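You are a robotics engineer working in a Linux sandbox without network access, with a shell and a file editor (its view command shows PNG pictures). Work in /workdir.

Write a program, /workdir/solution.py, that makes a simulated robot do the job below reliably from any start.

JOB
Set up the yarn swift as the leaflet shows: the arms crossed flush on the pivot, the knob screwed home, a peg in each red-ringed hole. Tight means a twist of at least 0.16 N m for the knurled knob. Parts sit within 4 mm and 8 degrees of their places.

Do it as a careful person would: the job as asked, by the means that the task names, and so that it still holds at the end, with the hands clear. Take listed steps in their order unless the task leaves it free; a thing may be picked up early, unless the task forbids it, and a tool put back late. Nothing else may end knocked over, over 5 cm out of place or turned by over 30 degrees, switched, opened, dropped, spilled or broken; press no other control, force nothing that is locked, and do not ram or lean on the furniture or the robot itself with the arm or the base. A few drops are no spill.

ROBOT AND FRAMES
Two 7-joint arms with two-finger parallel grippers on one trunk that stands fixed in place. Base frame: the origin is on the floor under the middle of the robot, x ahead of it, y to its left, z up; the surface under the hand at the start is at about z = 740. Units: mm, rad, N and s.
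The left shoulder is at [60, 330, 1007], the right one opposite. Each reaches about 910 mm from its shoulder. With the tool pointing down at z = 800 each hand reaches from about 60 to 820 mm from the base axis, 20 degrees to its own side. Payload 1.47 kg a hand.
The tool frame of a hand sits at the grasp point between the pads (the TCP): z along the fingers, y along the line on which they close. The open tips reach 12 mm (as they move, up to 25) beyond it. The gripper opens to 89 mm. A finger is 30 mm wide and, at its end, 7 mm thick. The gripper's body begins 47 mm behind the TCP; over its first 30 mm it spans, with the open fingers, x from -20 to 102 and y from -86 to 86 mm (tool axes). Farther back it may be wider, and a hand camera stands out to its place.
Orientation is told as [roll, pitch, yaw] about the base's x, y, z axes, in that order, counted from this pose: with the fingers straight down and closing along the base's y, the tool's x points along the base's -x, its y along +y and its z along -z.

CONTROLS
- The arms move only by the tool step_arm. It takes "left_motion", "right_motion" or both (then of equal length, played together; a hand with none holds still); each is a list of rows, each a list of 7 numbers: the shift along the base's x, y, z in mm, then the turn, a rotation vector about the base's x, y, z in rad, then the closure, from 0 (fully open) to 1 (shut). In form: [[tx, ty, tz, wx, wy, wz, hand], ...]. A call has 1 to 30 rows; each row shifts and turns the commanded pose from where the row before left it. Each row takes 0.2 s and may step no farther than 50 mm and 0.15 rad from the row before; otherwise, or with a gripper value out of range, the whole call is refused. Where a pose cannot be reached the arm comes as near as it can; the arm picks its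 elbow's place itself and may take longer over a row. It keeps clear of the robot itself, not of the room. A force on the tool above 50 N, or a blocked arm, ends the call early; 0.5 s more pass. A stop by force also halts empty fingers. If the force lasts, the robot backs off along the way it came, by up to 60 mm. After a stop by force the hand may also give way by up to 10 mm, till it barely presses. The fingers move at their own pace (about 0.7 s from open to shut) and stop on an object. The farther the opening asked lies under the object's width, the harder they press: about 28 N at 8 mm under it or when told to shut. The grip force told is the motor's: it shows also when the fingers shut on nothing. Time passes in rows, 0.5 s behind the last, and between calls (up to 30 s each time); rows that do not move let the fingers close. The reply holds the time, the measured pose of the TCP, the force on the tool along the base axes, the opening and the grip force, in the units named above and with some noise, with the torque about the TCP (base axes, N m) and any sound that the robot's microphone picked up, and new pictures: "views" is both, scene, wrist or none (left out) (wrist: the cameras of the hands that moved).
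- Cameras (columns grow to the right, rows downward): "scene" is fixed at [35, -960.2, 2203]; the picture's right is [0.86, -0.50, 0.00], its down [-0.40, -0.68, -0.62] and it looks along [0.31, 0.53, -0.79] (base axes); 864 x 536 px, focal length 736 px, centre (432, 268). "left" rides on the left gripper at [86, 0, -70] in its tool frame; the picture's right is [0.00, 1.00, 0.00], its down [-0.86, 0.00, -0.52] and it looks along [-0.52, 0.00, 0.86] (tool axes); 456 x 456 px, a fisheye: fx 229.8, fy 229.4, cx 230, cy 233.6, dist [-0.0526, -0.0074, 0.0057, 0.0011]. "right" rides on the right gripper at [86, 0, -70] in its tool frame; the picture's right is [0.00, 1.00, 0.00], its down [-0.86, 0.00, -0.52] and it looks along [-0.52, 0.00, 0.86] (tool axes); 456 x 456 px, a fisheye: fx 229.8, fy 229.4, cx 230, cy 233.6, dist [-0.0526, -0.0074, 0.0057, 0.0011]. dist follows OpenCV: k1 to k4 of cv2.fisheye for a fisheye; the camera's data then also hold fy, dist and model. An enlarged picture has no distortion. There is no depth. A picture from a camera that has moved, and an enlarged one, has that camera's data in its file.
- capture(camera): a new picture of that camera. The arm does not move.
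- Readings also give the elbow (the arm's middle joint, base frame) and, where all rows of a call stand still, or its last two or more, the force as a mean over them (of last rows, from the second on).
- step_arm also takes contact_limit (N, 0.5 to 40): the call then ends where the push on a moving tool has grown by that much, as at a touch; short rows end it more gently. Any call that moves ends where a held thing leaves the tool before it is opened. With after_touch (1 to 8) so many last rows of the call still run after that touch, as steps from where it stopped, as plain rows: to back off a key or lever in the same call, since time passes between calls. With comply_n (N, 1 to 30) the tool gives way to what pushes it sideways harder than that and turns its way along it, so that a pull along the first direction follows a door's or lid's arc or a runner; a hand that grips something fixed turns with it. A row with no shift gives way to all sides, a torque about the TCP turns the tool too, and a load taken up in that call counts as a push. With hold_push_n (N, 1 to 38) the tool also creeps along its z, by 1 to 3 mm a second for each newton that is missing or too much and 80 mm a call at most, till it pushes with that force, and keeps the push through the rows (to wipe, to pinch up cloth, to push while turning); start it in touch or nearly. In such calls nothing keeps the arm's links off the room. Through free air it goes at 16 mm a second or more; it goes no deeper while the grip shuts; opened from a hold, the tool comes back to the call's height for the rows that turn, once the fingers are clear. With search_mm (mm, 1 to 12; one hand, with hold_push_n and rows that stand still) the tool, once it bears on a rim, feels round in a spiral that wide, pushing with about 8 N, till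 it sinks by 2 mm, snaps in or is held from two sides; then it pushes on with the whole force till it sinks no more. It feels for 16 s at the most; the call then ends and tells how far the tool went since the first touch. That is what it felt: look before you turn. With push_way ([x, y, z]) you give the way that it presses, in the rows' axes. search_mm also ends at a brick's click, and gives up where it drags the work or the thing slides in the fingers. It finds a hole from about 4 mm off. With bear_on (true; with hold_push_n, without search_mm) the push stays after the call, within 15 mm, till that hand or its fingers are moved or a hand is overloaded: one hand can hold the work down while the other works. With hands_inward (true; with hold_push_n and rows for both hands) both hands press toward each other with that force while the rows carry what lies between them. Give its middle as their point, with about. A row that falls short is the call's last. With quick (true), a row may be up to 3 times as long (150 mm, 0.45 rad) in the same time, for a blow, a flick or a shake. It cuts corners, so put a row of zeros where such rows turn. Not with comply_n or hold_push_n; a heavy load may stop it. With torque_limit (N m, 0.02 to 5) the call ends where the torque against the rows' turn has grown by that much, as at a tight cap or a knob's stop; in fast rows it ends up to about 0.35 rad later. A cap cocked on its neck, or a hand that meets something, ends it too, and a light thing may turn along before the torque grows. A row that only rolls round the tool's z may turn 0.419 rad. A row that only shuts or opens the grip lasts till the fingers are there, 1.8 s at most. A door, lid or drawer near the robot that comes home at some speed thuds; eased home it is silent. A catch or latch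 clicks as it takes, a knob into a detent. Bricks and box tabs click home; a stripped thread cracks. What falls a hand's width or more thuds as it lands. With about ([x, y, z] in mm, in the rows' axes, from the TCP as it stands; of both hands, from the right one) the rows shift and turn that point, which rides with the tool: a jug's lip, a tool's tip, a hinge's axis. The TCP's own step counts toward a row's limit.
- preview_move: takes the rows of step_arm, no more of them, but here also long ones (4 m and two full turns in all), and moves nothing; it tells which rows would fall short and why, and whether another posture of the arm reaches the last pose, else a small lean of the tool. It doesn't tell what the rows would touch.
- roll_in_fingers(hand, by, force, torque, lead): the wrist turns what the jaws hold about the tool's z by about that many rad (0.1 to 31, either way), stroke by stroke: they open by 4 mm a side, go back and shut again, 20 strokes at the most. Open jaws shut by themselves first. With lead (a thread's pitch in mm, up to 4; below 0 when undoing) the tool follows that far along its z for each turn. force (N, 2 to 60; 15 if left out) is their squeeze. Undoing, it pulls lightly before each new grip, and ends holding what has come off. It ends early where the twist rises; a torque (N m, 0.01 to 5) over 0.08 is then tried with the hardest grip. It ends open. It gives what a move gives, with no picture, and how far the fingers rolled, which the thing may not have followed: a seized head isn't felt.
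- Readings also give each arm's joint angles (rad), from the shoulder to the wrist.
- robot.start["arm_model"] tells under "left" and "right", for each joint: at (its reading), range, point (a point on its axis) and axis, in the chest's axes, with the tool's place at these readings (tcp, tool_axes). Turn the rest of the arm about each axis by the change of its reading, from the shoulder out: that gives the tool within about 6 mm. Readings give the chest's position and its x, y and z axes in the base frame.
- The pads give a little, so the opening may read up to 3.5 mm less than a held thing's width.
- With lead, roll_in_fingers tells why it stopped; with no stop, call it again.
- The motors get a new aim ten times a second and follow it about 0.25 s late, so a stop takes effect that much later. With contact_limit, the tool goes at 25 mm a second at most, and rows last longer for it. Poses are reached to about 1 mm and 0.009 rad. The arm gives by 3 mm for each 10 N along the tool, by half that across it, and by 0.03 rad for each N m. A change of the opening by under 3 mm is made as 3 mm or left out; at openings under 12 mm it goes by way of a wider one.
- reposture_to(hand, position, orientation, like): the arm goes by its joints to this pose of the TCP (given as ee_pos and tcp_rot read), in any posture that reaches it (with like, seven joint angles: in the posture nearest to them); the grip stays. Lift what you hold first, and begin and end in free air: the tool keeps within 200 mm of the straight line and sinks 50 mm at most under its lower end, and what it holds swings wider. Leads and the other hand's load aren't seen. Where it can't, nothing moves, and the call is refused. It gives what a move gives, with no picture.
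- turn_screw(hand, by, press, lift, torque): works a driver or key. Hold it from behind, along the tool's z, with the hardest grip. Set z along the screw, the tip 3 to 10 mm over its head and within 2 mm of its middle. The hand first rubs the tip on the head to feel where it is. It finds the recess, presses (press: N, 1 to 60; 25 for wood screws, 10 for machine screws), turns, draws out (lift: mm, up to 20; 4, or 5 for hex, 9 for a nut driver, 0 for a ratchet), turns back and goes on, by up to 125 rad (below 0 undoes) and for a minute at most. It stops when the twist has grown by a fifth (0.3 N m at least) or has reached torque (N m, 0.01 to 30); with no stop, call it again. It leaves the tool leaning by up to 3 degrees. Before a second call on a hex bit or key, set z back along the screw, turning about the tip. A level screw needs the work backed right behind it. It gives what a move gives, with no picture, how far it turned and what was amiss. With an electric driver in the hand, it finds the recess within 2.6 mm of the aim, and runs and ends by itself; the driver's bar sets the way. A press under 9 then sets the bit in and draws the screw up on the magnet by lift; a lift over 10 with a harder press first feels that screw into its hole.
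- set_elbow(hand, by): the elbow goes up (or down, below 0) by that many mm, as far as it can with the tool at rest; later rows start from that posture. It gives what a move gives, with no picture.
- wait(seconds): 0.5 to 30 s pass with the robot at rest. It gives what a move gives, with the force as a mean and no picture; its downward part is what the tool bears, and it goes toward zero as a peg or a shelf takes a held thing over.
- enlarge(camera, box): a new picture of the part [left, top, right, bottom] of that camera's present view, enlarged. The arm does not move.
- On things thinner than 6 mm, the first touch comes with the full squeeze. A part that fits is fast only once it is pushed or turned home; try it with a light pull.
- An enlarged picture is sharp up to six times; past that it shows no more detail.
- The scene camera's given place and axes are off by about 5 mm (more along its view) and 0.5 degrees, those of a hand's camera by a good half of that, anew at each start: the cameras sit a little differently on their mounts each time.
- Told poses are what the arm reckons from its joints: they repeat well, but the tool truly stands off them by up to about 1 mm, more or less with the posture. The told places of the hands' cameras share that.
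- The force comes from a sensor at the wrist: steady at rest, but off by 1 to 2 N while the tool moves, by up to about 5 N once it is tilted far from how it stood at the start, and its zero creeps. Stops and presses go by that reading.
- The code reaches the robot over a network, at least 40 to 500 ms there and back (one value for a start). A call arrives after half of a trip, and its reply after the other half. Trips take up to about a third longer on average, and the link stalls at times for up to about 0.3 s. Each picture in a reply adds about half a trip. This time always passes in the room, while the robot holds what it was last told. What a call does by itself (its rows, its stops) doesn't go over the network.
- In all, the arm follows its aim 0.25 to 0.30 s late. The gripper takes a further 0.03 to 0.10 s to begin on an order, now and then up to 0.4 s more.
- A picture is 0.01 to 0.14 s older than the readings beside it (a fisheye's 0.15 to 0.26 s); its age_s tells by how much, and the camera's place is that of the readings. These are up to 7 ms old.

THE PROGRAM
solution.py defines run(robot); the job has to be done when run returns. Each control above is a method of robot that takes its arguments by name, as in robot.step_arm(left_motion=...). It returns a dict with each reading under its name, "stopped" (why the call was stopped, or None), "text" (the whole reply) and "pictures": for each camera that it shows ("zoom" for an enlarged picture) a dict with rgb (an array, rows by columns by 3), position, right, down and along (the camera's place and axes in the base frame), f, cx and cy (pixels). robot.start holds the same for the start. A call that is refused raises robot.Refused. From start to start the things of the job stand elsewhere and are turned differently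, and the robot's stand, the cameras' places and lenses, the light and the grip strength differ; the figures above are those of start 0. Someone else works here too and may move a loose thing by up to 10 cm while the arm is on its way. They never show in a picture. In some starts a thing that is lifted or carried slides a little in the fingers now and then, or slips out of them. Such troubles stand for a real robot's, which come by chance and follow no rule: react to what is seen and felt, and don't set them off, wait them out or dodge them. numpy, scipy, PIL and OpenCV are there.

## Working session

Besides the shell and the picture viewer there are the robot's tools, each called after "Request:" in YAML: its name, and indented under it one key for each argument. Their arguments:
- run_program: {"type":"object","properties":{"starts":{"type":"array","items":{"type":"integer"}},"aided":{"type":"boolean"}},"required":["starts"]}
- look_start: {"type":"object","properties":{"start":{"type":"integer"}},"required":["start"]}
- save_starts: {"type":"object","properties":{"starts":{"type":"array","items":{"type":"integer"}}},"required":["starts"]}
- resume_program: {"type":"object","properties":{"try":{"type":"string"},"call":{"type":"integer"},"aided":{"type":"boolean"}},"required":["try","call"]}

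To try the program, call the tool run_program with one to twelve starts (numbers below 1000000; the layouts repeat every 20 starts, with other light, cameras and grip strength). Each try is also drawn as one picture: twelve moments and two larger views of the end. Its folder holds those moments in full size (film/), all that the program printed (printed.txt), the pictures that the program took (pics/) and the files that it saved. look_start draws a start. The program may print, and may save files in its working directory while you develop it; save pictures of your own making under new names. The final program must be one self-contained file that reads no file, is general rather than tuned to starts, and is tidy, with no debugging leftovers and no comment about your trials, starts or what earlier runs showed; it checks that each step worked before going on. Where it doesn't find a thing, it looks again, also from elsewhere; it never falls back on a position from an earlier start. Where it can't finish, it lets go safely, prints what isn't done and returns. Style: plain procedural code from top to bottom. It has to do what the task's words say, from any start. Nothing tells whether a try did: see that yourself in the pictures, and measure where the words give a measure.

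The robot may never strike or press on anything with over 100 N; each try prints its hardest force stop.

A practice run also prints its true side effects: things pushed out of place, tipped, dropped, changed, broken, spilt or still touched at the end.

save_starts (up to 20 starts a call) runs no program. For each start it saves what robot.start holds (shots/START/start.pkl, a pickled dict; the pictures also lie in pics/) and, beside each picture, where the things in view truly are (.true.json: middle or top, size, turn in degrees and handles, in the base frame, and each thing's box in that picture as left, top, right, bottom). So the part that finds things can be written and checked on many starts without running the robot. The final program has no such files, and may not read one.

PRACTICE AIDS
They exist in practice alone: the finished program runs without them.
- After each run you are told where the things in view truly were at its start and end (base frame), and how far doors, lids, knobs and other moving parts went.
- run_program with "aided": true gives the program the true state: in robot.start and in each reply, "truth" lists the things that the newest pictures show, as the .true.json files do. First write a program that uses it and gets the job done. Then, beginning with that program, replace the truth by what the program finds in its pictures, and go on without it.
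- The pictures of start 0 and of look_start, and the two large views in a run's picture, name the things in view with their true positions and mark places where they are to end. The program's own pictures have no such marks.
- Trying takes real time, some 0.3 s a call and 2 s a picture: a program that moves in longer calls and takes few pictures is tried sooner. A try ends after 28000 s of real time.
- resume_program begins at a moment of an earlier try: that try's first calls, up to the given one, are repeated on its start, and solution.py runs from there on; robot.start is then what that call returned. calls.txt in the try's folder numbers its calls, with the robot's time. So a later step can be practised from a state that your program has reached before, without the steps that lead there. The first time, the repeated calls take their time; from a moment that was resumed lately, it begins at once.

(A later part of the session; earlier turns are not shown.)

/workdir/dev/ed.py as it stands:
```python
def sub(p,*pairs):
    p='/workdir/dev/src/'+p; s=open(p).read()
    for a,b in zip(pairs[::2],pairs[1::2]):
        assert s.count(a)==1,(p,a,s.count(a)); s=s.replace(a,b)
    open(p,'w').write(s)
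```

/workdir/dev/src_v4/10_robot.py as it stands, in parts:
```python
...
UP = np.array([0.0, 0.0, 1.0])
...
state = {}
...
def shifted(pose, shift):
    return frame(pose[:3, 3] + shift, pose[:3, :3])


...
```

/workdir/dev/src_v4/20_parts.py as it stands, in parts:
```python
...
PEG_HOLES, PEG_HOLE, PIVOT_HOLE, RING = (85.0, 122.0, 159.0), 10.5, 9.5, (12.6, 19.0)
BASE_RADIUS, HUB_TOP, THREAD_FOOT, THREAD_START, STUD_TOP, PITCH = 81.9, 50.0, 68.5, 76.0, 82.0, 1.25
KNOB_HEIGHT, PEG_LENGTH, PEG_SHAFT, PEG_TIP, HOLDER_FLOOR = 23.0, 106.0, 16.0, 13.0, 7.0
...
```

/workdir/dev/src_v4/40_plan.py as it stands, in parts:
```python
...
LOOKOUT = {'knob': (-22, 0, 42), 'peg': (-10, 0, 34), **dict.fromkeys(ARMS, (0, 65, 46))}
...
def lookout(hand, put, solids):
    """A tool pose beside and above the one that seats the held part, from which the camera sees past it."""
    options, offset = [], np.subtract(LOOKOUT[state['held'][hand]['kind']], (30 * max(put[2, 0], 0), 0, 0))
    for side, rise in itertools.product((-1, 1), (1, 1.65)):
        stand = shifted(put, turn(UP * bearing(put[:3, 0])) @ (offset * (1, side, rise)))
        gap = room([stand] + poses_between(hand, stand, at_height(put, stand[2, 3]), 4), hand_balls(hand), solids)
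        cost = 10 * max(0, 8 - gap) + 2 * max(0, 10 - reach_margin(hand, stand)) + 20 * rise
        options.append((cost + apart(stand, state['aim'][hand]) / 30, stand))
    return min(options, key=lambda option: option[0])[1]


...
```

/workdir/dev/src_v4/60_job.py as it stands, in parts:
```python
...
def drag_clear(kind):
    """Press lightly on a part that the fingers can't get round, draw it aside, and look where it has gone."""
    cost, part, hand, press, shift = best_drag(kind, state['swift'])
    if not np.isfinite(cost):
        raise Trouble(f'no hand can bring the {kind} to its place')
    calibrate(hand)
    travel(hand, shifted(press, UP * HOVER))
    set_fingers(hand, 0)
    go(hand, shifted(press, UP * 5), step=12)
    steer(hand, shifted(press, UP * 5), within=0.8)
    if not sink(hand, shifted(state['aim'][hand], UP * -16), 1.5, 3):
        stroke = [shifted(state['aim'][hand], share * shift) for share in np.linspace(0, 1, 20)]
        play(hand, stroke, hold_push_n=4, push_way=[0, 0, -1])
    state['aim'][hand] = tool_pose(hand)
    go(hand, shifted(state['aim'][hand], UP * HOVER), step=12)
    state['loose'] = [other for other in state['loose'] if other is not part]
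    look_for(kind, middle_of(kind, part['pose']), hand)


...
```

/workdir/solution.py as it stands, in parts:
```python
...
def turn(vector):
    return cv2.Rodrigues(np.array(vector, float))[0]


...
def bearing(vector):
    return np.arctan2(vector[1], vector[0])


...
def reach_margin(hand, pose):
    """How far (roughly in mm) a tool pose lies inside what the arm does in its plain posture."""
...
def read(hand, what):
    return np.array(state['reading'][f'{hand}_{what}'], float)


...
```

View /workdir/dev/m.png

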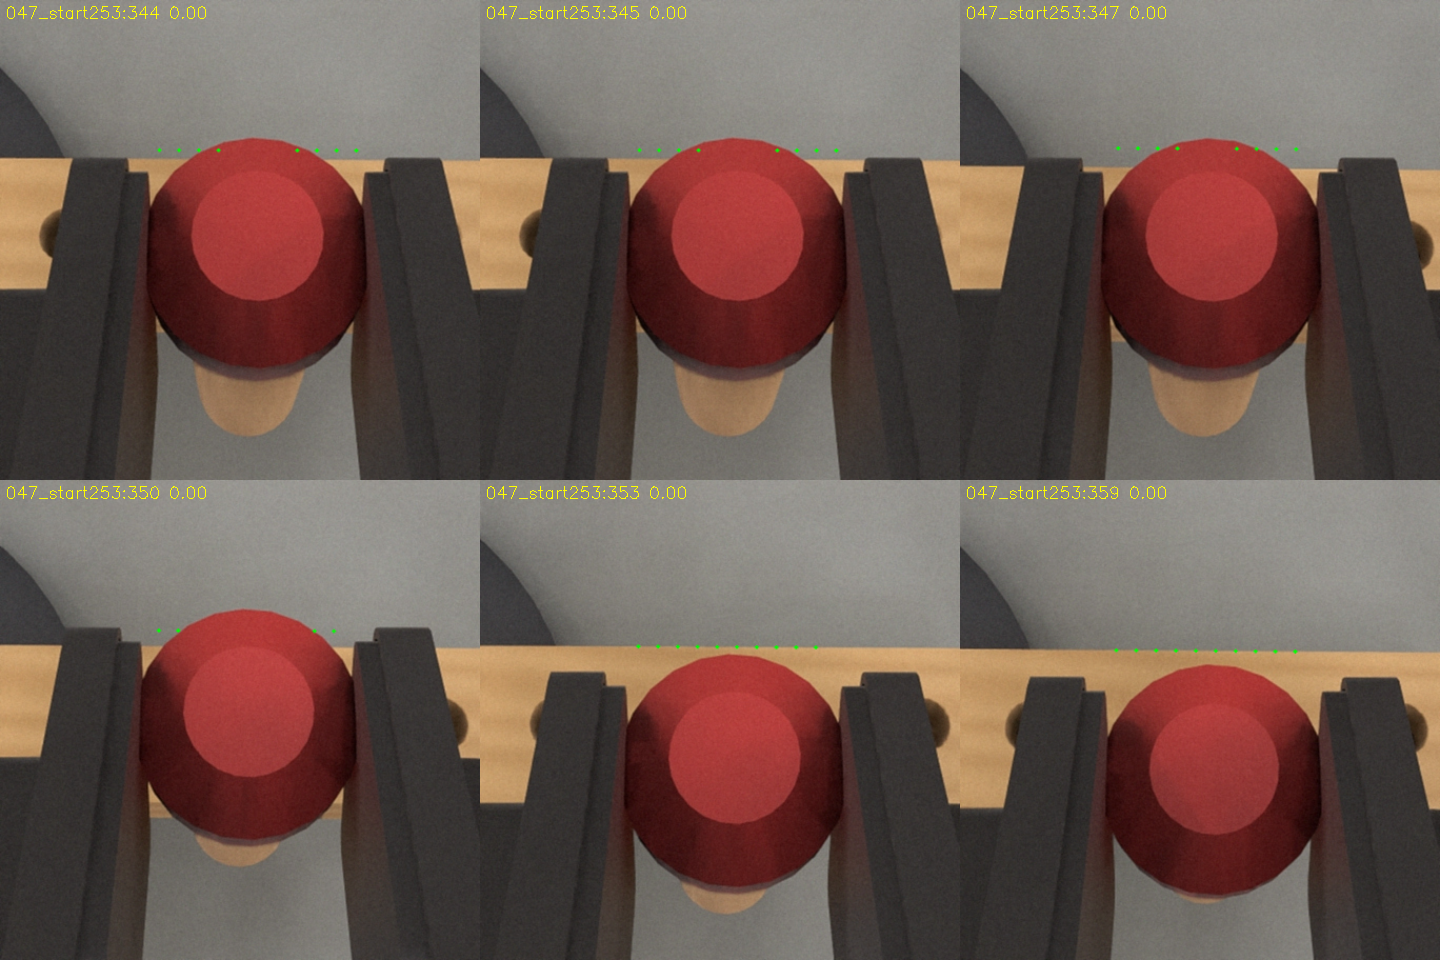

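```bash
cd /workdir/dev; export OMP_NUM_THREADS=1
python - <<'E'
from ed import sub
sub('40_plan.py',
"""    options, offset = [], np.subtract(LOOKOUT[state['held'][hand]['kind']], (30 * max(put[2, 0], 0), 0, 0))
""",
"""    options, offset = [], np.subtract(LOOKOUT[state['held'][hand]['kind']], (110 * max(put[2, 0], 0) ** 2, 0, 0))
""",
'''    """A tool pose beside and above the one that seats the held part, from which the camera sees past it."""''',
'''    """A tool pose beside and above the one that seats the held part, from which the camera sees past it.
    The more the tool leans, the farther back it has to stand."""''')
sub('60_job.py',"shifted(state['aim'][hand], UP * -16), 1.5, 3)","shifted(state['aim'][hand], UP * -21), 1.5, 3)")
E
awk 'length>120{print FILENAME": "FNR}' src/*.py
(timeout 560 python mock.py none 0 20 2>&1 | tail -8) & (timeout 560 python mock.py drop 0 20 2>&1 | tail -12 ) ; wait
python -m pyflakes --version 2>&1 | head -1
```

```text
........................4 OK 8 602s/17s ['fell peg [ 554. -282.] up 0', 'spin', 'reach right -40 in set_in/sight_seat/travel', 'reach right -60 in set_in/sight_seat/travel', 'reach right -40 in mount/set_in'] Trouble: the peg slipped out of the fingers.
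...............
python3.13: No module named pyflakes
```

```bash
cd /workdir/dev; export OMP_NUM_THREADS=1
python - <<'E'
from ed import sub
sub('40_plan.py',
"""    options, offset = [], np.subtract(LOOKOUT[state['held'][hand]['kind']], (110 * max(put[2, 0], 0) ** 2, 0, 0))
    for side, rise in itertools.product((-1, 1), (1, 1.65)):
        stand = shifted(put, turn(UP * bearing(put[:3, 0])) @ (offset * (1, side, rise)))
""",
"""    (ahead, aside, up), options = LOOKOUT[state['held'][hand]['kind']], []
    for side, rise, back in itertools.product((-1, 1), (1, 1.65), (110, 70, 30)):
        offset = [ahead - back * max(put[2, 0], 0) ** 2, side * aside, rise * up]
        stand = shifted(put, turn(UP * bearing(put[:3, 0])) @ offset)
""",
"""2 * max(0, 10 - reach_margin(hand, stand)) + 20 * rise
""","""2 * max(0, 10 - reach_margin(hand, stand)) + 20 * rise - back / 4
""",
"The more the tool leans, the farther back it has to stand.","The more the tool leans, the farther back it had better stand.")
E
awk 'length>120{print FILENAME": "FNR}' src/*.py
(timeout 560 python mock.py none 0 20 2>&1 | tail -8;  timeout 400 python mock.py shove 0 10 2>&1 | tail -8) & (timeout 560 python mock.py drop 0 20 2>&1 | tail -12 ) ; wait
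./build.sh; python - <<'E'
import ast,re
src=open('/workdir/solution.py').read(); t=ast.parse(src)
names=[n.name for n in t.body if isinstance(n,(ast.FunctionDef,ast.ClassDef))]
for n in t.body:
    if isinstance(n,ast.Assign):
        names+=[x.id for tg in n.targets for x in ast.walk(tg) if isinstance(x,ast.Name)]
print('unused:',[n for n in names if len(re.findall(r'\b'+n+r'\b',src))<2])
print('dups:',[n for n in set(names) if names.count(n)>1])
for f in ast.walk(t):
    if isinstance(f,ast.FunctionDef):
        st={x.id for x in ast.walk(f) if isinstance(x,ast.Name) and isinstance(x.ctx,ast.Store)}|{a.arg for a in f.args.args}
        ld={x.id for x in ast.walk(f) if isinstance(x,ast.Name) and isinstance(x.ctx,ast.Load)}
        if st-ld-{'_'}: print(f.name,'unused locals',st-ld-{'_'})
print(re.findall(r'open\(|pickle|truth|print\(.*',src))
E
```

```text
..................................................1853 ../solution.py
unused: ['run', 'PITCH']
dups: []
["print(f'Trouble: {trouble}.')", "print(f'Trouble: {trouble}.')", "print(f'Giving up: {trouble}.')", "print('Not done: ' + ', '.join(undone) + '.' if undone else 'The yarn swift is set up.')"]
```

```bash
cd /workdir/dev; export OMP_NUM_THREADS=1; grep -n PITCH *.py | head -3
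python - <<'E'
from ed import sub
sub('20_parts.py',"BASE_RADIUS, HUB_TOP, THREAD_FOOT, THREAD_START, STUD_TOP, PITCH = 81.9, 50.0, 68.5, 76.0, 82.0, 1.25","BASE_RADIUS, HUB_TOP, THREAD_FOOT, THREAD_START, STUD_TOP = 81.9, 50.0, 68.5, 76.0, 82.0")
E
timeout 300 python mock.py none 0 3 | tail -3; ./build.sh; rm -rf src_v5; cp -r src src_v5; cp ../solution.py solution_v5.py; tail -5 ../solution.py; grep -n "#" ../solution.py | cut -c1-150
```

```text
...1853 ../solution.py
    undone = [f'{count - kinds.count(kind)} {kind} not in place'
              for kind, count in COUNT.items() if kinds.count(kind) < count]
    if not state['tight']:
        undone.append('the knob not tightened')
    print('Not done: ' + ', '.join(undone) + '.' if undone else 'The yarn swift is set up.')
14:# The robot (mm, rad).
27:# ---------------------------------------------------------------- geometry
106:# ---------------------------------------------------------------- the arms
219:# ---------------------------------------------------------------- pictures
282:        'robot': robot, 'reading': start, 'busy': None,            # the last reply; the hand that is not parked
283:        'aim': {}, 'width': {}, 'held': {}, 'shoulder': {},        # for each hand
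296:# ---------------------------------------------------------------- the parts
298:# Each part's frame has its origin in the middle of its underside (a peg's: at its tip), z up.
305:# Turned parts: (radius, height) from the bottom up.
315:# Where the fingers usually take a part, how wide it is there, and how far they open for it.
320:# Where the parts go, in the frame of the swift: the base's, turned with the dark arm.
427:# ---------------------------------------------------------------- fitting edges
508:# ---------------------------------------------------------------- finding things
640:# ---------------------------------------------------------------- room to move
642:# Rough solids of each kind of thing: (round or square, height of the middle, half sizes).
652:# The ways to grip a part: the tool's lean against the part's own upright, and how far along
653:# the part from the usual point. Most of them are for parts that have fallen.
662:# Where each part is held (ahead, aside, up) while the camera looks past it at its seat.
1016:# ---------------------------------------------------------------- moving about
1078:# ---------------------------------------------------------------- knowing where things are
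1080:# The least scores of a thing in wide views, and the least share of its edges in a close-up.
1086:# How a part may be found, and on what height above the table: the usual way first.
1091:KNOB_RESTS = (0, 0.87, np.pi / 2, np.pi)    # its tilt on the boss, the lower chamfer, the knurl and the crown
1325:# ---------------------------------------------------------------- handling parts
1327:# For each part: the heights above its seat at which it is lined up before a narrow place.
1616:# ---------------------------------------------------------------- the knob
1713:# ---------------------------------------------------------------- the job
```

Request:
run_program:
  starts: [300,301,302,303,304,305,306,307,308,309]

```text
start 300: the program ran to its end; ended at 500 s after 251 calls; force stops 0; side effects: none; picture: runs/048_start300/film.png
truly, at the start (base frame, mm): swift base middle [557.0, -120.0, 781.0], turned 3.0 degrees; dark swift arm middle [579.0, 132.0, 749.0], turned -173.0 degrees; pale swift arm middle [622.0, 231.0, 749.0], turned 1.0 degrees; yarn peg middle [430.0, -342.0, 800.0], turned -88.0 degrees; yarn peg middle [481.0, -341.0, 800.0], turned -88.0 degrees; yarn peg middle [533.0, -339.0, 800.0], turned -88.0 degrees; yarn peg middle [585.0, -337.0, 800.0], turned -88.0 degrees; knurled knob middle [695.0, -364.0, 751.0], turned 166.0 degrees; peg holder middle [507.0, -340.0, 750.0], turned -88.0 degrees; knob nut middle [408.0, 338.0, 752.0], turned -90.0 degrees
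truly, at the end (base frame, mm): swift base middle [557.0, -120.0, 781.0], turned 3.0 degrees; dark swift arm middle [557.0, -121.0, 799.0], turned -135.0 degrees; pale swift arm middle [557.0, -120.0, 799.0], turned -45.0 degrees; yarn peg middle [471.0, -207.0, 848.0], turned -134.0 degrees; yarn peg middle [644.0, -207.0, 848.0], turned -43.0 degrees; yarn peg middle [471.0, -34.0, 848.0], turned -43.0 degrees; yarn peg middle [643.0, -34.0, 848.0], turned -132.0 degrees; knurled knob middle [557.0, -120.0, 820.0], turned -124.0 degrees; felt carrot middle [413.0, 719.0, 798.0], turned -90.0 degrees; felt carrot middle [413.0, 775.0, 798.0], turned -90.0 degrees; basket handle middle [413.0, 560.0, 757.0], turned -90.0 degrees; carrot holder middle [413.0, 775.0, 750.0], turned -90.0 degrees; knob nut middle [408.0, 400.0, 752.0], turned -90.0 degrees; yellow picket middle [512.0, 774.0, 791.0], turned -90.0 degrees; yellow picket middle [556.0, 774.0, 791.0], turned -90.0 degrees; basket base middle [563.0, 585.0, 816.0], turned -90.0 degrees
The yarn swift is set up.

start 301: the program ran to its end; ended at 578 s after 312 calls; force stops 0; side effects: none; picture: runs/048_start301/film.png
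truly, at the start (base frame, mm): swift base middle [606.0, -17.0, 781.0], turned 157.0 degrees; dark swift arm middle [631.0, 196.0, 749.0], turned 0.0 degrees; pale swift arm middle [699.0, 297.0, 749.0], turned 6.0 degrees; yarn peg middle [471.0, -220.0, 800.0], turned -91.0 degrees; yarn peg middle [523.0, -221.0, 800.0], turned -91.0 degrees; yarn peg middle [575.0, -221.0, 800.0], turned -91.0 degrees; yarn peg middle [627.0, -222.0, 800.0], turned -91.0 degrees; knurled knob middle [711.0, -271.0, 751.0], turned 47.0 degrees; knob nut middle [508.0, 388.0, 752.0], turned -90.0 degrees; knob nut middle [508.0, 450.0, 752.0], turned -90.0 degrees
truly, at the end (base frame, mm): swift base middle [678.0, -77.0, 781.0], turned 155.0 degrees; dark swift arm middle [679.0, -77.0, 799.0], turned -60.0 degrees; pale swift arm middle [679.0, -77.0, 799.0], turned 31.0 degrees; yarn peg middle [783.0, -14.0, 848.0], turned -17.0 degrees; yarn peg middle [575.0, -140.0, 848.0], turned -166.0 degrees; yarn peg middle [740.0, -183.0, 848.0], turned -61.0 degrees; yarn peg middle [618.0, 29.0, 848.0], turned -59.0 degrees; knurled knob middle [678.0, -77.0, 820.0], turned 56.0 degrees; felt carrot middle [513.0, 769.0, 798.0], turned -90.0 degrees; basket handle middle [513.0, 610.0, 757.0], turned -90.0 degrees; felt carrot middle [513.0, 825.0, 798.0], turned -90.0 degrees; knob nut middle [508.0, 450.0, 752.0], turned -90.0 degrees
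Trouble: the place of the dark arm is blocked or out of reach.
The yarn swift is set up.

start 302: the program ran to its end; ended at 481 s after 251 calls; force stops 0; side effects: none; picture: runs/048_start302/film.png
truly, at the start (base frame, mm): swift base middle [461.0, -2.0, 781.0], turned 8.0 degrees; dark swift arm middle [530.0, 259.0, 749.0], turned -176.0 degrees; pale swift arm middle [497.0, 163.0, 749.0], turned 11.0 degrees; yarn peg middle [314.0, -159.0, 800.0], turned -125.0 degrees; yarn peg middle [356.0, -189.0, 800.0], turned -125.0 degrees; yarn peg middle [399.0, -219.0, 800.0], turned -125.0 degrees; yarn peg middle [441.0, -249.0, 800.0], turned -125.0 degrees; knurled knob middle [645.0, -211.0, 751.0], turned -24.0 degrees; peg holder middle [377.0, -204.0, 750.0], turned -125.0 degrees
truly, at the end (base frame, mm): swift base middle [460.0, -2.0, 781.0], turned 8.0 degrees; dark swift arm middle [460.0, -2.0, 799.0], turned 172.0 degrees; pale swift arm middle [460.0, -2.0, 799.0], turned 82.0 degrees; yarn peg middle [443.0, -123.0, 848.0], turned -163.0 degrees; yarn peg middle [339.0, 15.0, 848.0], turned -14.0 degrees; yarn peg middle [581.0, -19.0, 848.0], turned -13.0 degrees; yarn peg middle [478.0, 118.0, 848.0], turned -105.0 degrees; knurled knob middle [460.0, -2.0, 820.0], turned -21.0 degrees; basket handle middle [363.0, 660.0, 757.0], turned -90.0 degrees; knob nut middle [358.0, 500.0, 752.0], turned -90.0 degrees; felt carrot middle [363.0, 819.0, 798.0], turned -90.0 degrees; felt carrot middle [363.0, 875.0, 798.0], turned -90.0 degrees; basket base middle [513.0, 685.0, 816.0], turned -90.0 degrees; carrot holder middle [363.0, 875.0, 750.0], turned -90.0 degrees; yellow picket middle [462.0, 874.0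, 791.0], turned -90.0 degrees; basket hoop middle [518.0, 480.0, 747.0], turned 0.0 degrees
The yarn swift is set up.

start 303: the program ran to its end; ended at 752 s after 369 calls; force stops 0; side effects: none; picture: runs/048_start303/film.png
truly, at the start (base frame, mm): swift base middle [337.0, 72.0, 781.0], turned 126.0 degrees; dark swift arm middle [471.0, 244.0, 749.0], turned -2.0 degrees; pale swift arm middle [473.0, 342.0, 749.0], turned -9.0 degrees; yarn peg middle [343.0, -200.0, 800.0], turned -79.0 degrees; yarn peg middle [394.0, -190.0, 800.0], turned -79.0 degrees; yarn peg middle [445.0, -180.0, 800.0], turned -79.0 degrees; yarn peg middle [497.0, -170.0, 800.0], turned -79.0 degrees; knurled knob middle [583.0, -85.0, 751.0], turned -77.0 degrees; peg holder middle [420.0, -185.0, 750.0], turned -79.0 degrees; leaflet middle [747.0, -21.0, 873.0], turned -87.0 degrees; knob nut middle [358.0, 438.0, 752.0], turned -90.0 degrees
truly, at the end (base frame, mm): swift base middle [337.0, 72.0, 781.0], turned 126.0 degrees; dark swift arm middle [337.0, 72.0, 799.0], turned 37.0 degrees; pale swift arm middle [337.0, 72.0, 799.0], turned -53.0 degrees; yarn peg middle [239.0, -1.0, 848.0], turned 19.0 degrees; yarn peg middle [434.0, 145.0, 848.0], turned 32.0 degrees; yarn peg middle [411.0, -25.0, 848.0], turned 99.0 degrees; yarn peg middle [263.0, 169.0, 848.0], turned -96.0 degrees; knurled knob middle [337.0, 72.0, 820.0], turned -60.0 degrees; basket handle middle [363.0, 660.0, 757.0], turned -90.0 degrees; felt carrot middle [363.0, 819.0, 798.0], turned -90.0 degrees; knob nut middle [358.0, 500.0, 752.0], turned -90.0 degrees; knob nut middle [358.0, 438.0, 752.0], turned -90.0 degrees; felt carrot middle [363.0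, 875.0, 798.0], turned -90.0 degrees; basket base middle [513.0, 685.0, 816.0], turned -90.0 degrees; carrot holder middle [363.0, 875.0, 750.0], turned -90.0 degrees; yellow picket middle [462.0, 874.0, 791.0], turned -90.0 degrees
Trouble: the peg slipped out of the fingers.
Trouble: no loose peg was found.
The yarn swift is set up.

start 304: the program ran to its end; ended at 456 s after 253 calls; force stops 0; side effects: none; picture: runs/048_start304/film.png
truly, at the start (base frame, mm): swift base middle [475.0, -150.0, 781.0], turned -53.0 degrees; dark swift arm middle [505.0, 112.0, 749.0], turned 4.0 degrees; pale swift arm middle [561.0, 213.0, 749.0], turned -4.0 degrees; yarn peg middle [316.0, -363.0, 800.0], turned -91.0 degrees; yarn peg middle [368.0, -364.0, 800.0], turned -91.0 degrees; yarn peg middle [420.0, -364.0, 800.0], turned -91.0 degrees; yarn peg middle [472.0, -365.0, 800.0], turned -91.0 degrees; knurled knob middle [562.0, -321.0, 751.0], turned 92.0 degrees; peg holder middle [394.0, -364.0, 750.0], turned -91.0 degrees; knob nut middle [358.0, 338.0, 752.0], turned -90.0 degrees; leaflet middle [814.0, -82.0, 873.0], turned -92.0 degrees; basket hoop middle [518.0, 380.0, 747.0], turned 0.0 degrees
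truly, at the end (base frame, mm): swift base middle [474.0, -150.0, 781.0], turned -53.0 degrees; dark swift arm middle [475.0, -150.0, 799.0], turned -127.0 degrees; pale swift arm middle [475.0, -150.0, 799.0], turned -37.0 degrees; yarn peg middle [402.0, -247.0, 848.0], turned -127.0 degrees; yarn peg middle [573.0, -222.0, 848.0], turned -38.0 degrees; yarn peg middle [377.0, -77.0, 848.0], turned -38.0 degrees; yarn peg middle [549.0, -53.0, 848.0], turned -127.0 degrees; knurled knob middle [474.0, -150.0, 820.0], turned 110.0 degrees; felt carrot middle [363.0, 719.0, 798.0], turned -90.0 degrees; felt carrot middle [363.0, 775.0, 798.0], turned -90.0 degrees; basket handle middle [363.0, 560.0, 757.0], turned -90.0 degrees; carrot holder middle [363.0, 775.0, 750.0], turned -90.0 degrees; yellow picket middle [462.0, 774.0, 791.0], turned -90.0 degrees; knob nut middle [358.0, 400.0, 752.0], turned -90.0 degrees; basket base middle [513.0, 585.0, 816.0], turned -90.0 degrees; yellow picket middle [506.0, 774.0, 791.0], turned -90.0 degrees
The yarn swift is set up.

start 305: the program ran to its end; ended at 579 s after 329 calls; force stops 0; side effects: none; picture: runs/048_start305/film.png
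truly, at the start (base frame, mm): swift base middle [638.0, 85.0, 781.0], turned 37.0 degrees; dark swift arm middle [530.0, 289.0, 749.0], turned -5.0 degrees; pale swift arm middle [589.0, 392.0, 749.0], turned 0.0 degrees; yarn peg middle [465.0, -207.0, 800.0], turned -83.0 degrees; yarn peg middle [517.0, -201.0, 800.0], turned -83.0 degrees; yarn peg middle [568.0, -194.0, 800.0], turned -83.0 degrees; yarn peg middle [620.0, -188.0, 800.0], turned -83.0 degrees; knurled knob middle [376.0, -98.0, 751.0], turned -51.0 degrees; peg holder middle [543.0, -198.0, 750.0], turned -83.0 degrees; knob nut middle [408.0, 488.0, 752.0], turned -90.0 degrees; leaflet middle [883.0, 80.0, 873.0], turned -90.0 degrees
truly, at the end (base frame, mm): swift base middle [638.0, 85.0, 781.0], turned 37.0 degrees; dark swift arm middle [639.0, 85.0, 799.0], turned 45.0 degrees; pale swift arm middle [639.0, 85.0, 799.0], turned -45.0 degrees; yarn peg middle [725.0, 173.0, 848.0], turned -125.0 degrees; yarn peg middle [554.0, -1.0, 848.0], turned 68.0 degrees; yarn peg middle [725.0, -1.0, 848.0], turned -143.0 degrees; yarn peg middle [553.0, 172.0, 848.0], turned -54.0 degrees; knurled knob middle [638.0, 85.0, 820.0], turned 32.0 degrees; knob nut middle [408.0, 550.0, 752.0], turned -90.0 degrees; basket handle middle [413.0, 710.0, 757.0], turned -90.0 degrees; knob nut middle [408.0, 488.0, 752.0], turned -90.0 degrees; felt carrot middle [413.0, 869.0, 798.0], turned -90.0 degrees; felt carrot middle [413.0, 925.0, 798.0], turned -90.0 degrees
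Trouble: the dark arm slipped out of the fingers.
Trouble: the peg slipped out of the fingers.
The yarn swift is set up.

start 306: the program ran to its end; ended at 679 s after 338 calls; force stops 0; side effects: none; picture: runs/048_start306/film.png
truly, at the start (base frame, mm): swift base middle [596.0, 72.0, 781.0], turned 162.0 degrees; dark swift arm middle [655.0, 244.0, 749.0], turned -8.0 degrees; pale swift arm middle [740.0, 385.0, 749.0], turned 174.0 degrees; yarn peg middle [499.0, -137.0, 800.0], turned -81.0 degrees; yarn peg middle [550.0, -129.0, 800.0], turned -81.0 degrees; yarn peg middle [602.0, -121.0, 800.0], turned -81.0 degrees; yarn peg middle [653.0, -113.0, 800.0], turned -81.0 degrees; knurled knob middle [758.0, -197.0, 751.0], turned 5.0 degrees; knob nut middle [508.0, 488.0, 752.0], turned -90.0 degrees
truly, at the end (base frame, mm): swift base middle [596.0, 72.0, 781.0], turned 162.0 degrees; dark swift arm middle [596.0, 71.0, 799.0], turned 46.0 degrees; pale swift arm middle [596.0, 72.0, 799.0], turned 136.0 degrees; yarn peg middle [511.0, -17.0, 848.0], turned 46.0 degrees; yarn peg middle [680.0, 160.0, 848.0], turned -125.0 degrees; yarn peg middle [508.0, 156.0, 848.0], turned -51.0 degrees; yarn peg middle [684.0, -12.0, 848.0], turned -51.0 degrees; knurled knob middle [596.0, 72.0, 820.0], turned 28.0 degrees; knob nut middle [508.0, 550.0, 752.0], turned -90.0 degrees; basket handle middle [513.0, 710.0, 757.0], turned -90.0 degrees; knob nut middle [508.0, 488.0, 752.0], turned -90.0 degrees
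Trouble: the knob slipped out of the fingers.
Trouble: the peg slipped out of the fingers.
The yarn swift is set up.

start 307: the program ran to its end; ended at 492 s after 262 calls; force stops 0; side effects: none; picture: runs/048_start307/film.png
truly, at the start (base frame, mm): swift base middle [646.0, -89.0, 781.0], turned -30.0 degrees; dark swift arm middle [572.0, 131.0, 749.0], turned 1.0 degrees; pale swift arm middle [553.0, 211.0, 749.0], turned 4.0 degrees; yarn peg middle [464.0, -275.0, 800.0], turned -102.0 degrees; yarn peg middle [515.0, -286.0, 800.0], turned -102.0 degrees; yarn peg middle [566.0, -297.0, 800.0], turned -102.0 degrees; yarn peg middle [616.0, -308.0, 800.0], turned -102.0 degrees; knurled knob middle [698.0, -281.0, 751.0], turned 80.0 degrees; peg holder middle [540.0, -291.0, 750.0], turned -102.0 degrees; knob nut middle [458.0, 338.0, 752.0], turned -90.0 degrees; knob nut middle [458.0, 400.0, 752.0], turned -90.0 degrees; basket hoop middle [618.0, 380.0, 747.0], turned 0.0 degrees
truly, at the end (base frame, mm): swift base middle [645.0, -89.0, 781.0], turned -30.0 degrees; dark swift arm middle [646.0, -89.0, 799.0], turned 45.0 degrees; pale swift arm middle [645.0, -89.0, 799.0], turned -45.0 degrees; yarn peg middle [732.0, -3.0, 848.0], turned -104.0 degrees; yarn peg middle [559.0, -175.0, 848.0], turned -148.0 degrees; yarn peg middle [731.0, -175.0, 848.0], turned -43.0 degrees; yarn peg middle [559.0, -2.0, 848.0], turned -43.0 degrees; knurled knob middle [645.0, -89.0, 820.0], turned 134.0 degrees; felt carrot middle [463.0, 719.0, 798.0], turned -90.0 degrees; felt carrot middle [463.0, 775.0, 798.0], turned -90.0 degrees; basket handle middle [463.0, 560.0, 757.0], turned -90.0 degrees; carrot holder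 middle [463.0, 775.0, 750.0], turned -90.0 degrees; knob nut middle [458.0, 400.0, 752.0], turned -90.0 degrees; yellow picket middle [562.0, 774.0, 791.0], turned -90.0 degrees
The yarn swift is set up.

start 308: the program ran to its end; ended at 666 s after 357 calls; force stops 0; side effects: none; picture: runs/048_start308/film.png
truly, at the start (base frame, mm): swift base middle [449.0, -82.0, 781.0], turned -59.0 degrees; dark swift arm middle [462.0, 193.0, 749.0], turned 1.0 degrees; pale swift arm middle [521.0, 281.0, 749.0], turned 6.0 degrees; yarn peg middle [359.0, -309.0, 800.0], turned -81.0 degrees; yarn peg middle [411.0, -301.0, 800.0], turned -81.0 degrees; yarn peg middle [462.0, -293.0, 800.0], turned -81.0 degrees; yarn peg middle [513.0, -285.0, 800.0], turned -81.0 degrees; knurled knob middle [604.0, -105.0, 751.0], turned -163.0 degrees; peg holder middle [436.0, -297.0, 750.0], turned -81.0 degrees; knob nut middle [358.0, 388.0, 752.0], turned -90.0 degrees; basket hoop middle [518.0, 430.0, 747.0], turned 0.0 degrees; knob nut middle [358.0, 450.0, 752.0], turned -90.0 degrees
truly, at the end (base frame, mm): swift base middle [449.0, -82.0, 781.0], turned -59.0 degrees; dark swift arm middle [449.0, -82.0, 799.0], turned 45.0 degrees; pale swift arm middle [449.0, -82.0, 799.0], turned -45.0 degrees; yarn peg middle [364.0, -168.0, 848.0], turned -125.0 degrees; yarn peg middle [536.0, -168.0, 848.0], turned -52.0 degrees; yarn peg middle [363.0, 5.0, 848.0], turned -51.0 degrees; yarn peg middle [536.0, 4.0, 848.0], turned -125.0 degrees; knurled knob middle [449.0, -82.0, 820.0], turned -154.0 degrees; felt carrot middle [363.0, 769.0, 798.0], turned -90.0 degrees; basket handle middle [363.0, 610.0, 757.0], turned -90.0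 degrees; felt carrot middle [363.0, 825.0, 798.0], turned -90.0 degrees; knob nut middle [358.0, 450.0, 752.0], turned -90.0 degrees; carrot holder middle [363.0, 825.0, 750.0], turned -90.0 degrees; knob nut middle [358.0, 388.0, 752.0], turned -90.0 degrees; yellow picket middle [462.0, 824.0, 791.0], turned -90.0 degrees; basket base middle [513.0, 635.0, 816.0], turned -90.0 degrees
Trouble: the dark arm slipped out of the fingers.
Trouble: the pale arm slipped out of the fingers.
The yarn swift is set up.

start 309: the program ran to its end; ended at 520 s after 256 calls; force stops 0; side effects: none; picture: runs/048_start309/film.png
truly, at the start (base frame, mm): swift base middle [541.0, -70.0, 781.0], turned -153.0 degrees; dark swift arm middle [480.0, 116.0, 749.0], turned -5.0 degrees; pale swift arm middle [644.0, 291.0, 749.0], turned 1.0 degrees; yarn peg middle [429.0, -281.0, 800.0], turned -81.0 degrees; yarn peg middle [480.0, -273.0, 800.0], turned -81.0 degrees; yarn peg middle [532.0, -265.0, 800.0], turned -81.0 degrees; yarn peg middle [583.0, -258.0, 800.0], turned -81.0 degrees; knurled knob middle [348.0, -174.0, 751.0], turned 86.0 degrees; peg holder middle [506.0, -269.0, 750.0], turned -81.0 degrees; knob nut middle [358.0, 388.0, 752.0], turned -90.0 degrees; leaflet middle [818.0, -88.0, 873.0], turned -89.0 degrees; basket hoop middle [518.0, 430.0, 747.0], turned 0.0 degrees; knob nut middle [358.0, 450.0, 752.0], turned -90.0 degrees
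truly, at the end (base frame, mm): swift base middle [542.0, -70.0, 781.0], turned -153.0 degrees; dark swift arm middle [542.0, -70.0, 799.0], turned 45.0 degrees; pale swift arm middle [542.0, -70.0, 799.0], turned -45.0 degrees; yarn peg middle [629.0, 16.0, 848.0], turned -99.0 degrees; yarn peg middle [456.0, -157.0, 848.0], turned -126.0 degrees; yarn peg middle [629.0, -156.0, 848.0], turned -52.0 degrees; yarn peg middle [455.0, 16.0, 848.0], turned -37.0 degrees; knurled knob middle [542.0, -70.0, 820.0], turned -131.0 degrees; felt carrot middle [363.0, 769.0, 798.0], turned -90.0 degrees; basket handle middle [363.0, 610.0, 757.0], turned -90.0 degrees; felt carrot middle [363.0, 825.0, 798.0], turned -90.0 degrees; knob nut middle [358.0, 450.0, 752.0], turned -90.0 degrees; carrot holder middle [363.0, 825.0, 750.0], turned -90.0 degrees; knob nut middle [358.0, 388.0, 752.0], turned -90.0 degrees; yellow picket middle [462.0, 824.0, 791.0], turned -90.0 degrees; basket base middle [513.0, 635.0, 816.0], turned -90.0 degrees
The yarn swift is set up.
```

```bash
cd /workdir/dev; export OMP_NUM_THREADS=1; cat ends.py; python ends.py 048; ls ../runs/048_start300 ../runs/048_start300/pics | head -30
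```

```text
# ends.py RUN [which]: the last wide hand view of each start, as one sheet
import sys,glob,cv2,numpy as np,os
ims=[]
for d in sorted(glob.glob(f'/workdir/runs/{sys.argv[1]}_*')):
    p=sorted(f for f in glob.glob(d+'/pics/*.png') if 'zoom' not in f and 'scene' not in f)
    p.sort(key=lambda f:int(os.path.basename(f).split('_')[0]))
    im=cv2.imread(p[-int(sys.argv[2]) if len(sys.argv)>2 else -2])[30:330,78:378]
    im=cv2.resize(im,(480,480),interpolation=cv2.INTER_CUBIC)
    cv2.putText(im,d.split('start')[1],(5,25),0,0.8,(0,255,255),2); ims.append(im)
while len(ims)%4: ims.append(np.zeros_like(ims[0]))
cv2.imwrite('/workdir/dev/m.png',np.vstack([np.hstack(ims[i:i+4]) for i in range(0,len(ims),4)]))
../runs/048_start300:
calls.txt
film
film.png
pics
printed.txt
solution.py

../runs/048_start300/pics:
000_left.json
000_left.png
000_right.json
000_right.png
000_scene.json
000_scene.png
010_left.json
010_left.png
012_left.json
012_left.png
014_left.json
014_left.png
017_left.json
017_left.png
019_left.json
019_left.png
023_right.json
023_right.png
025_right.json
025_right.png
028_right.json
```

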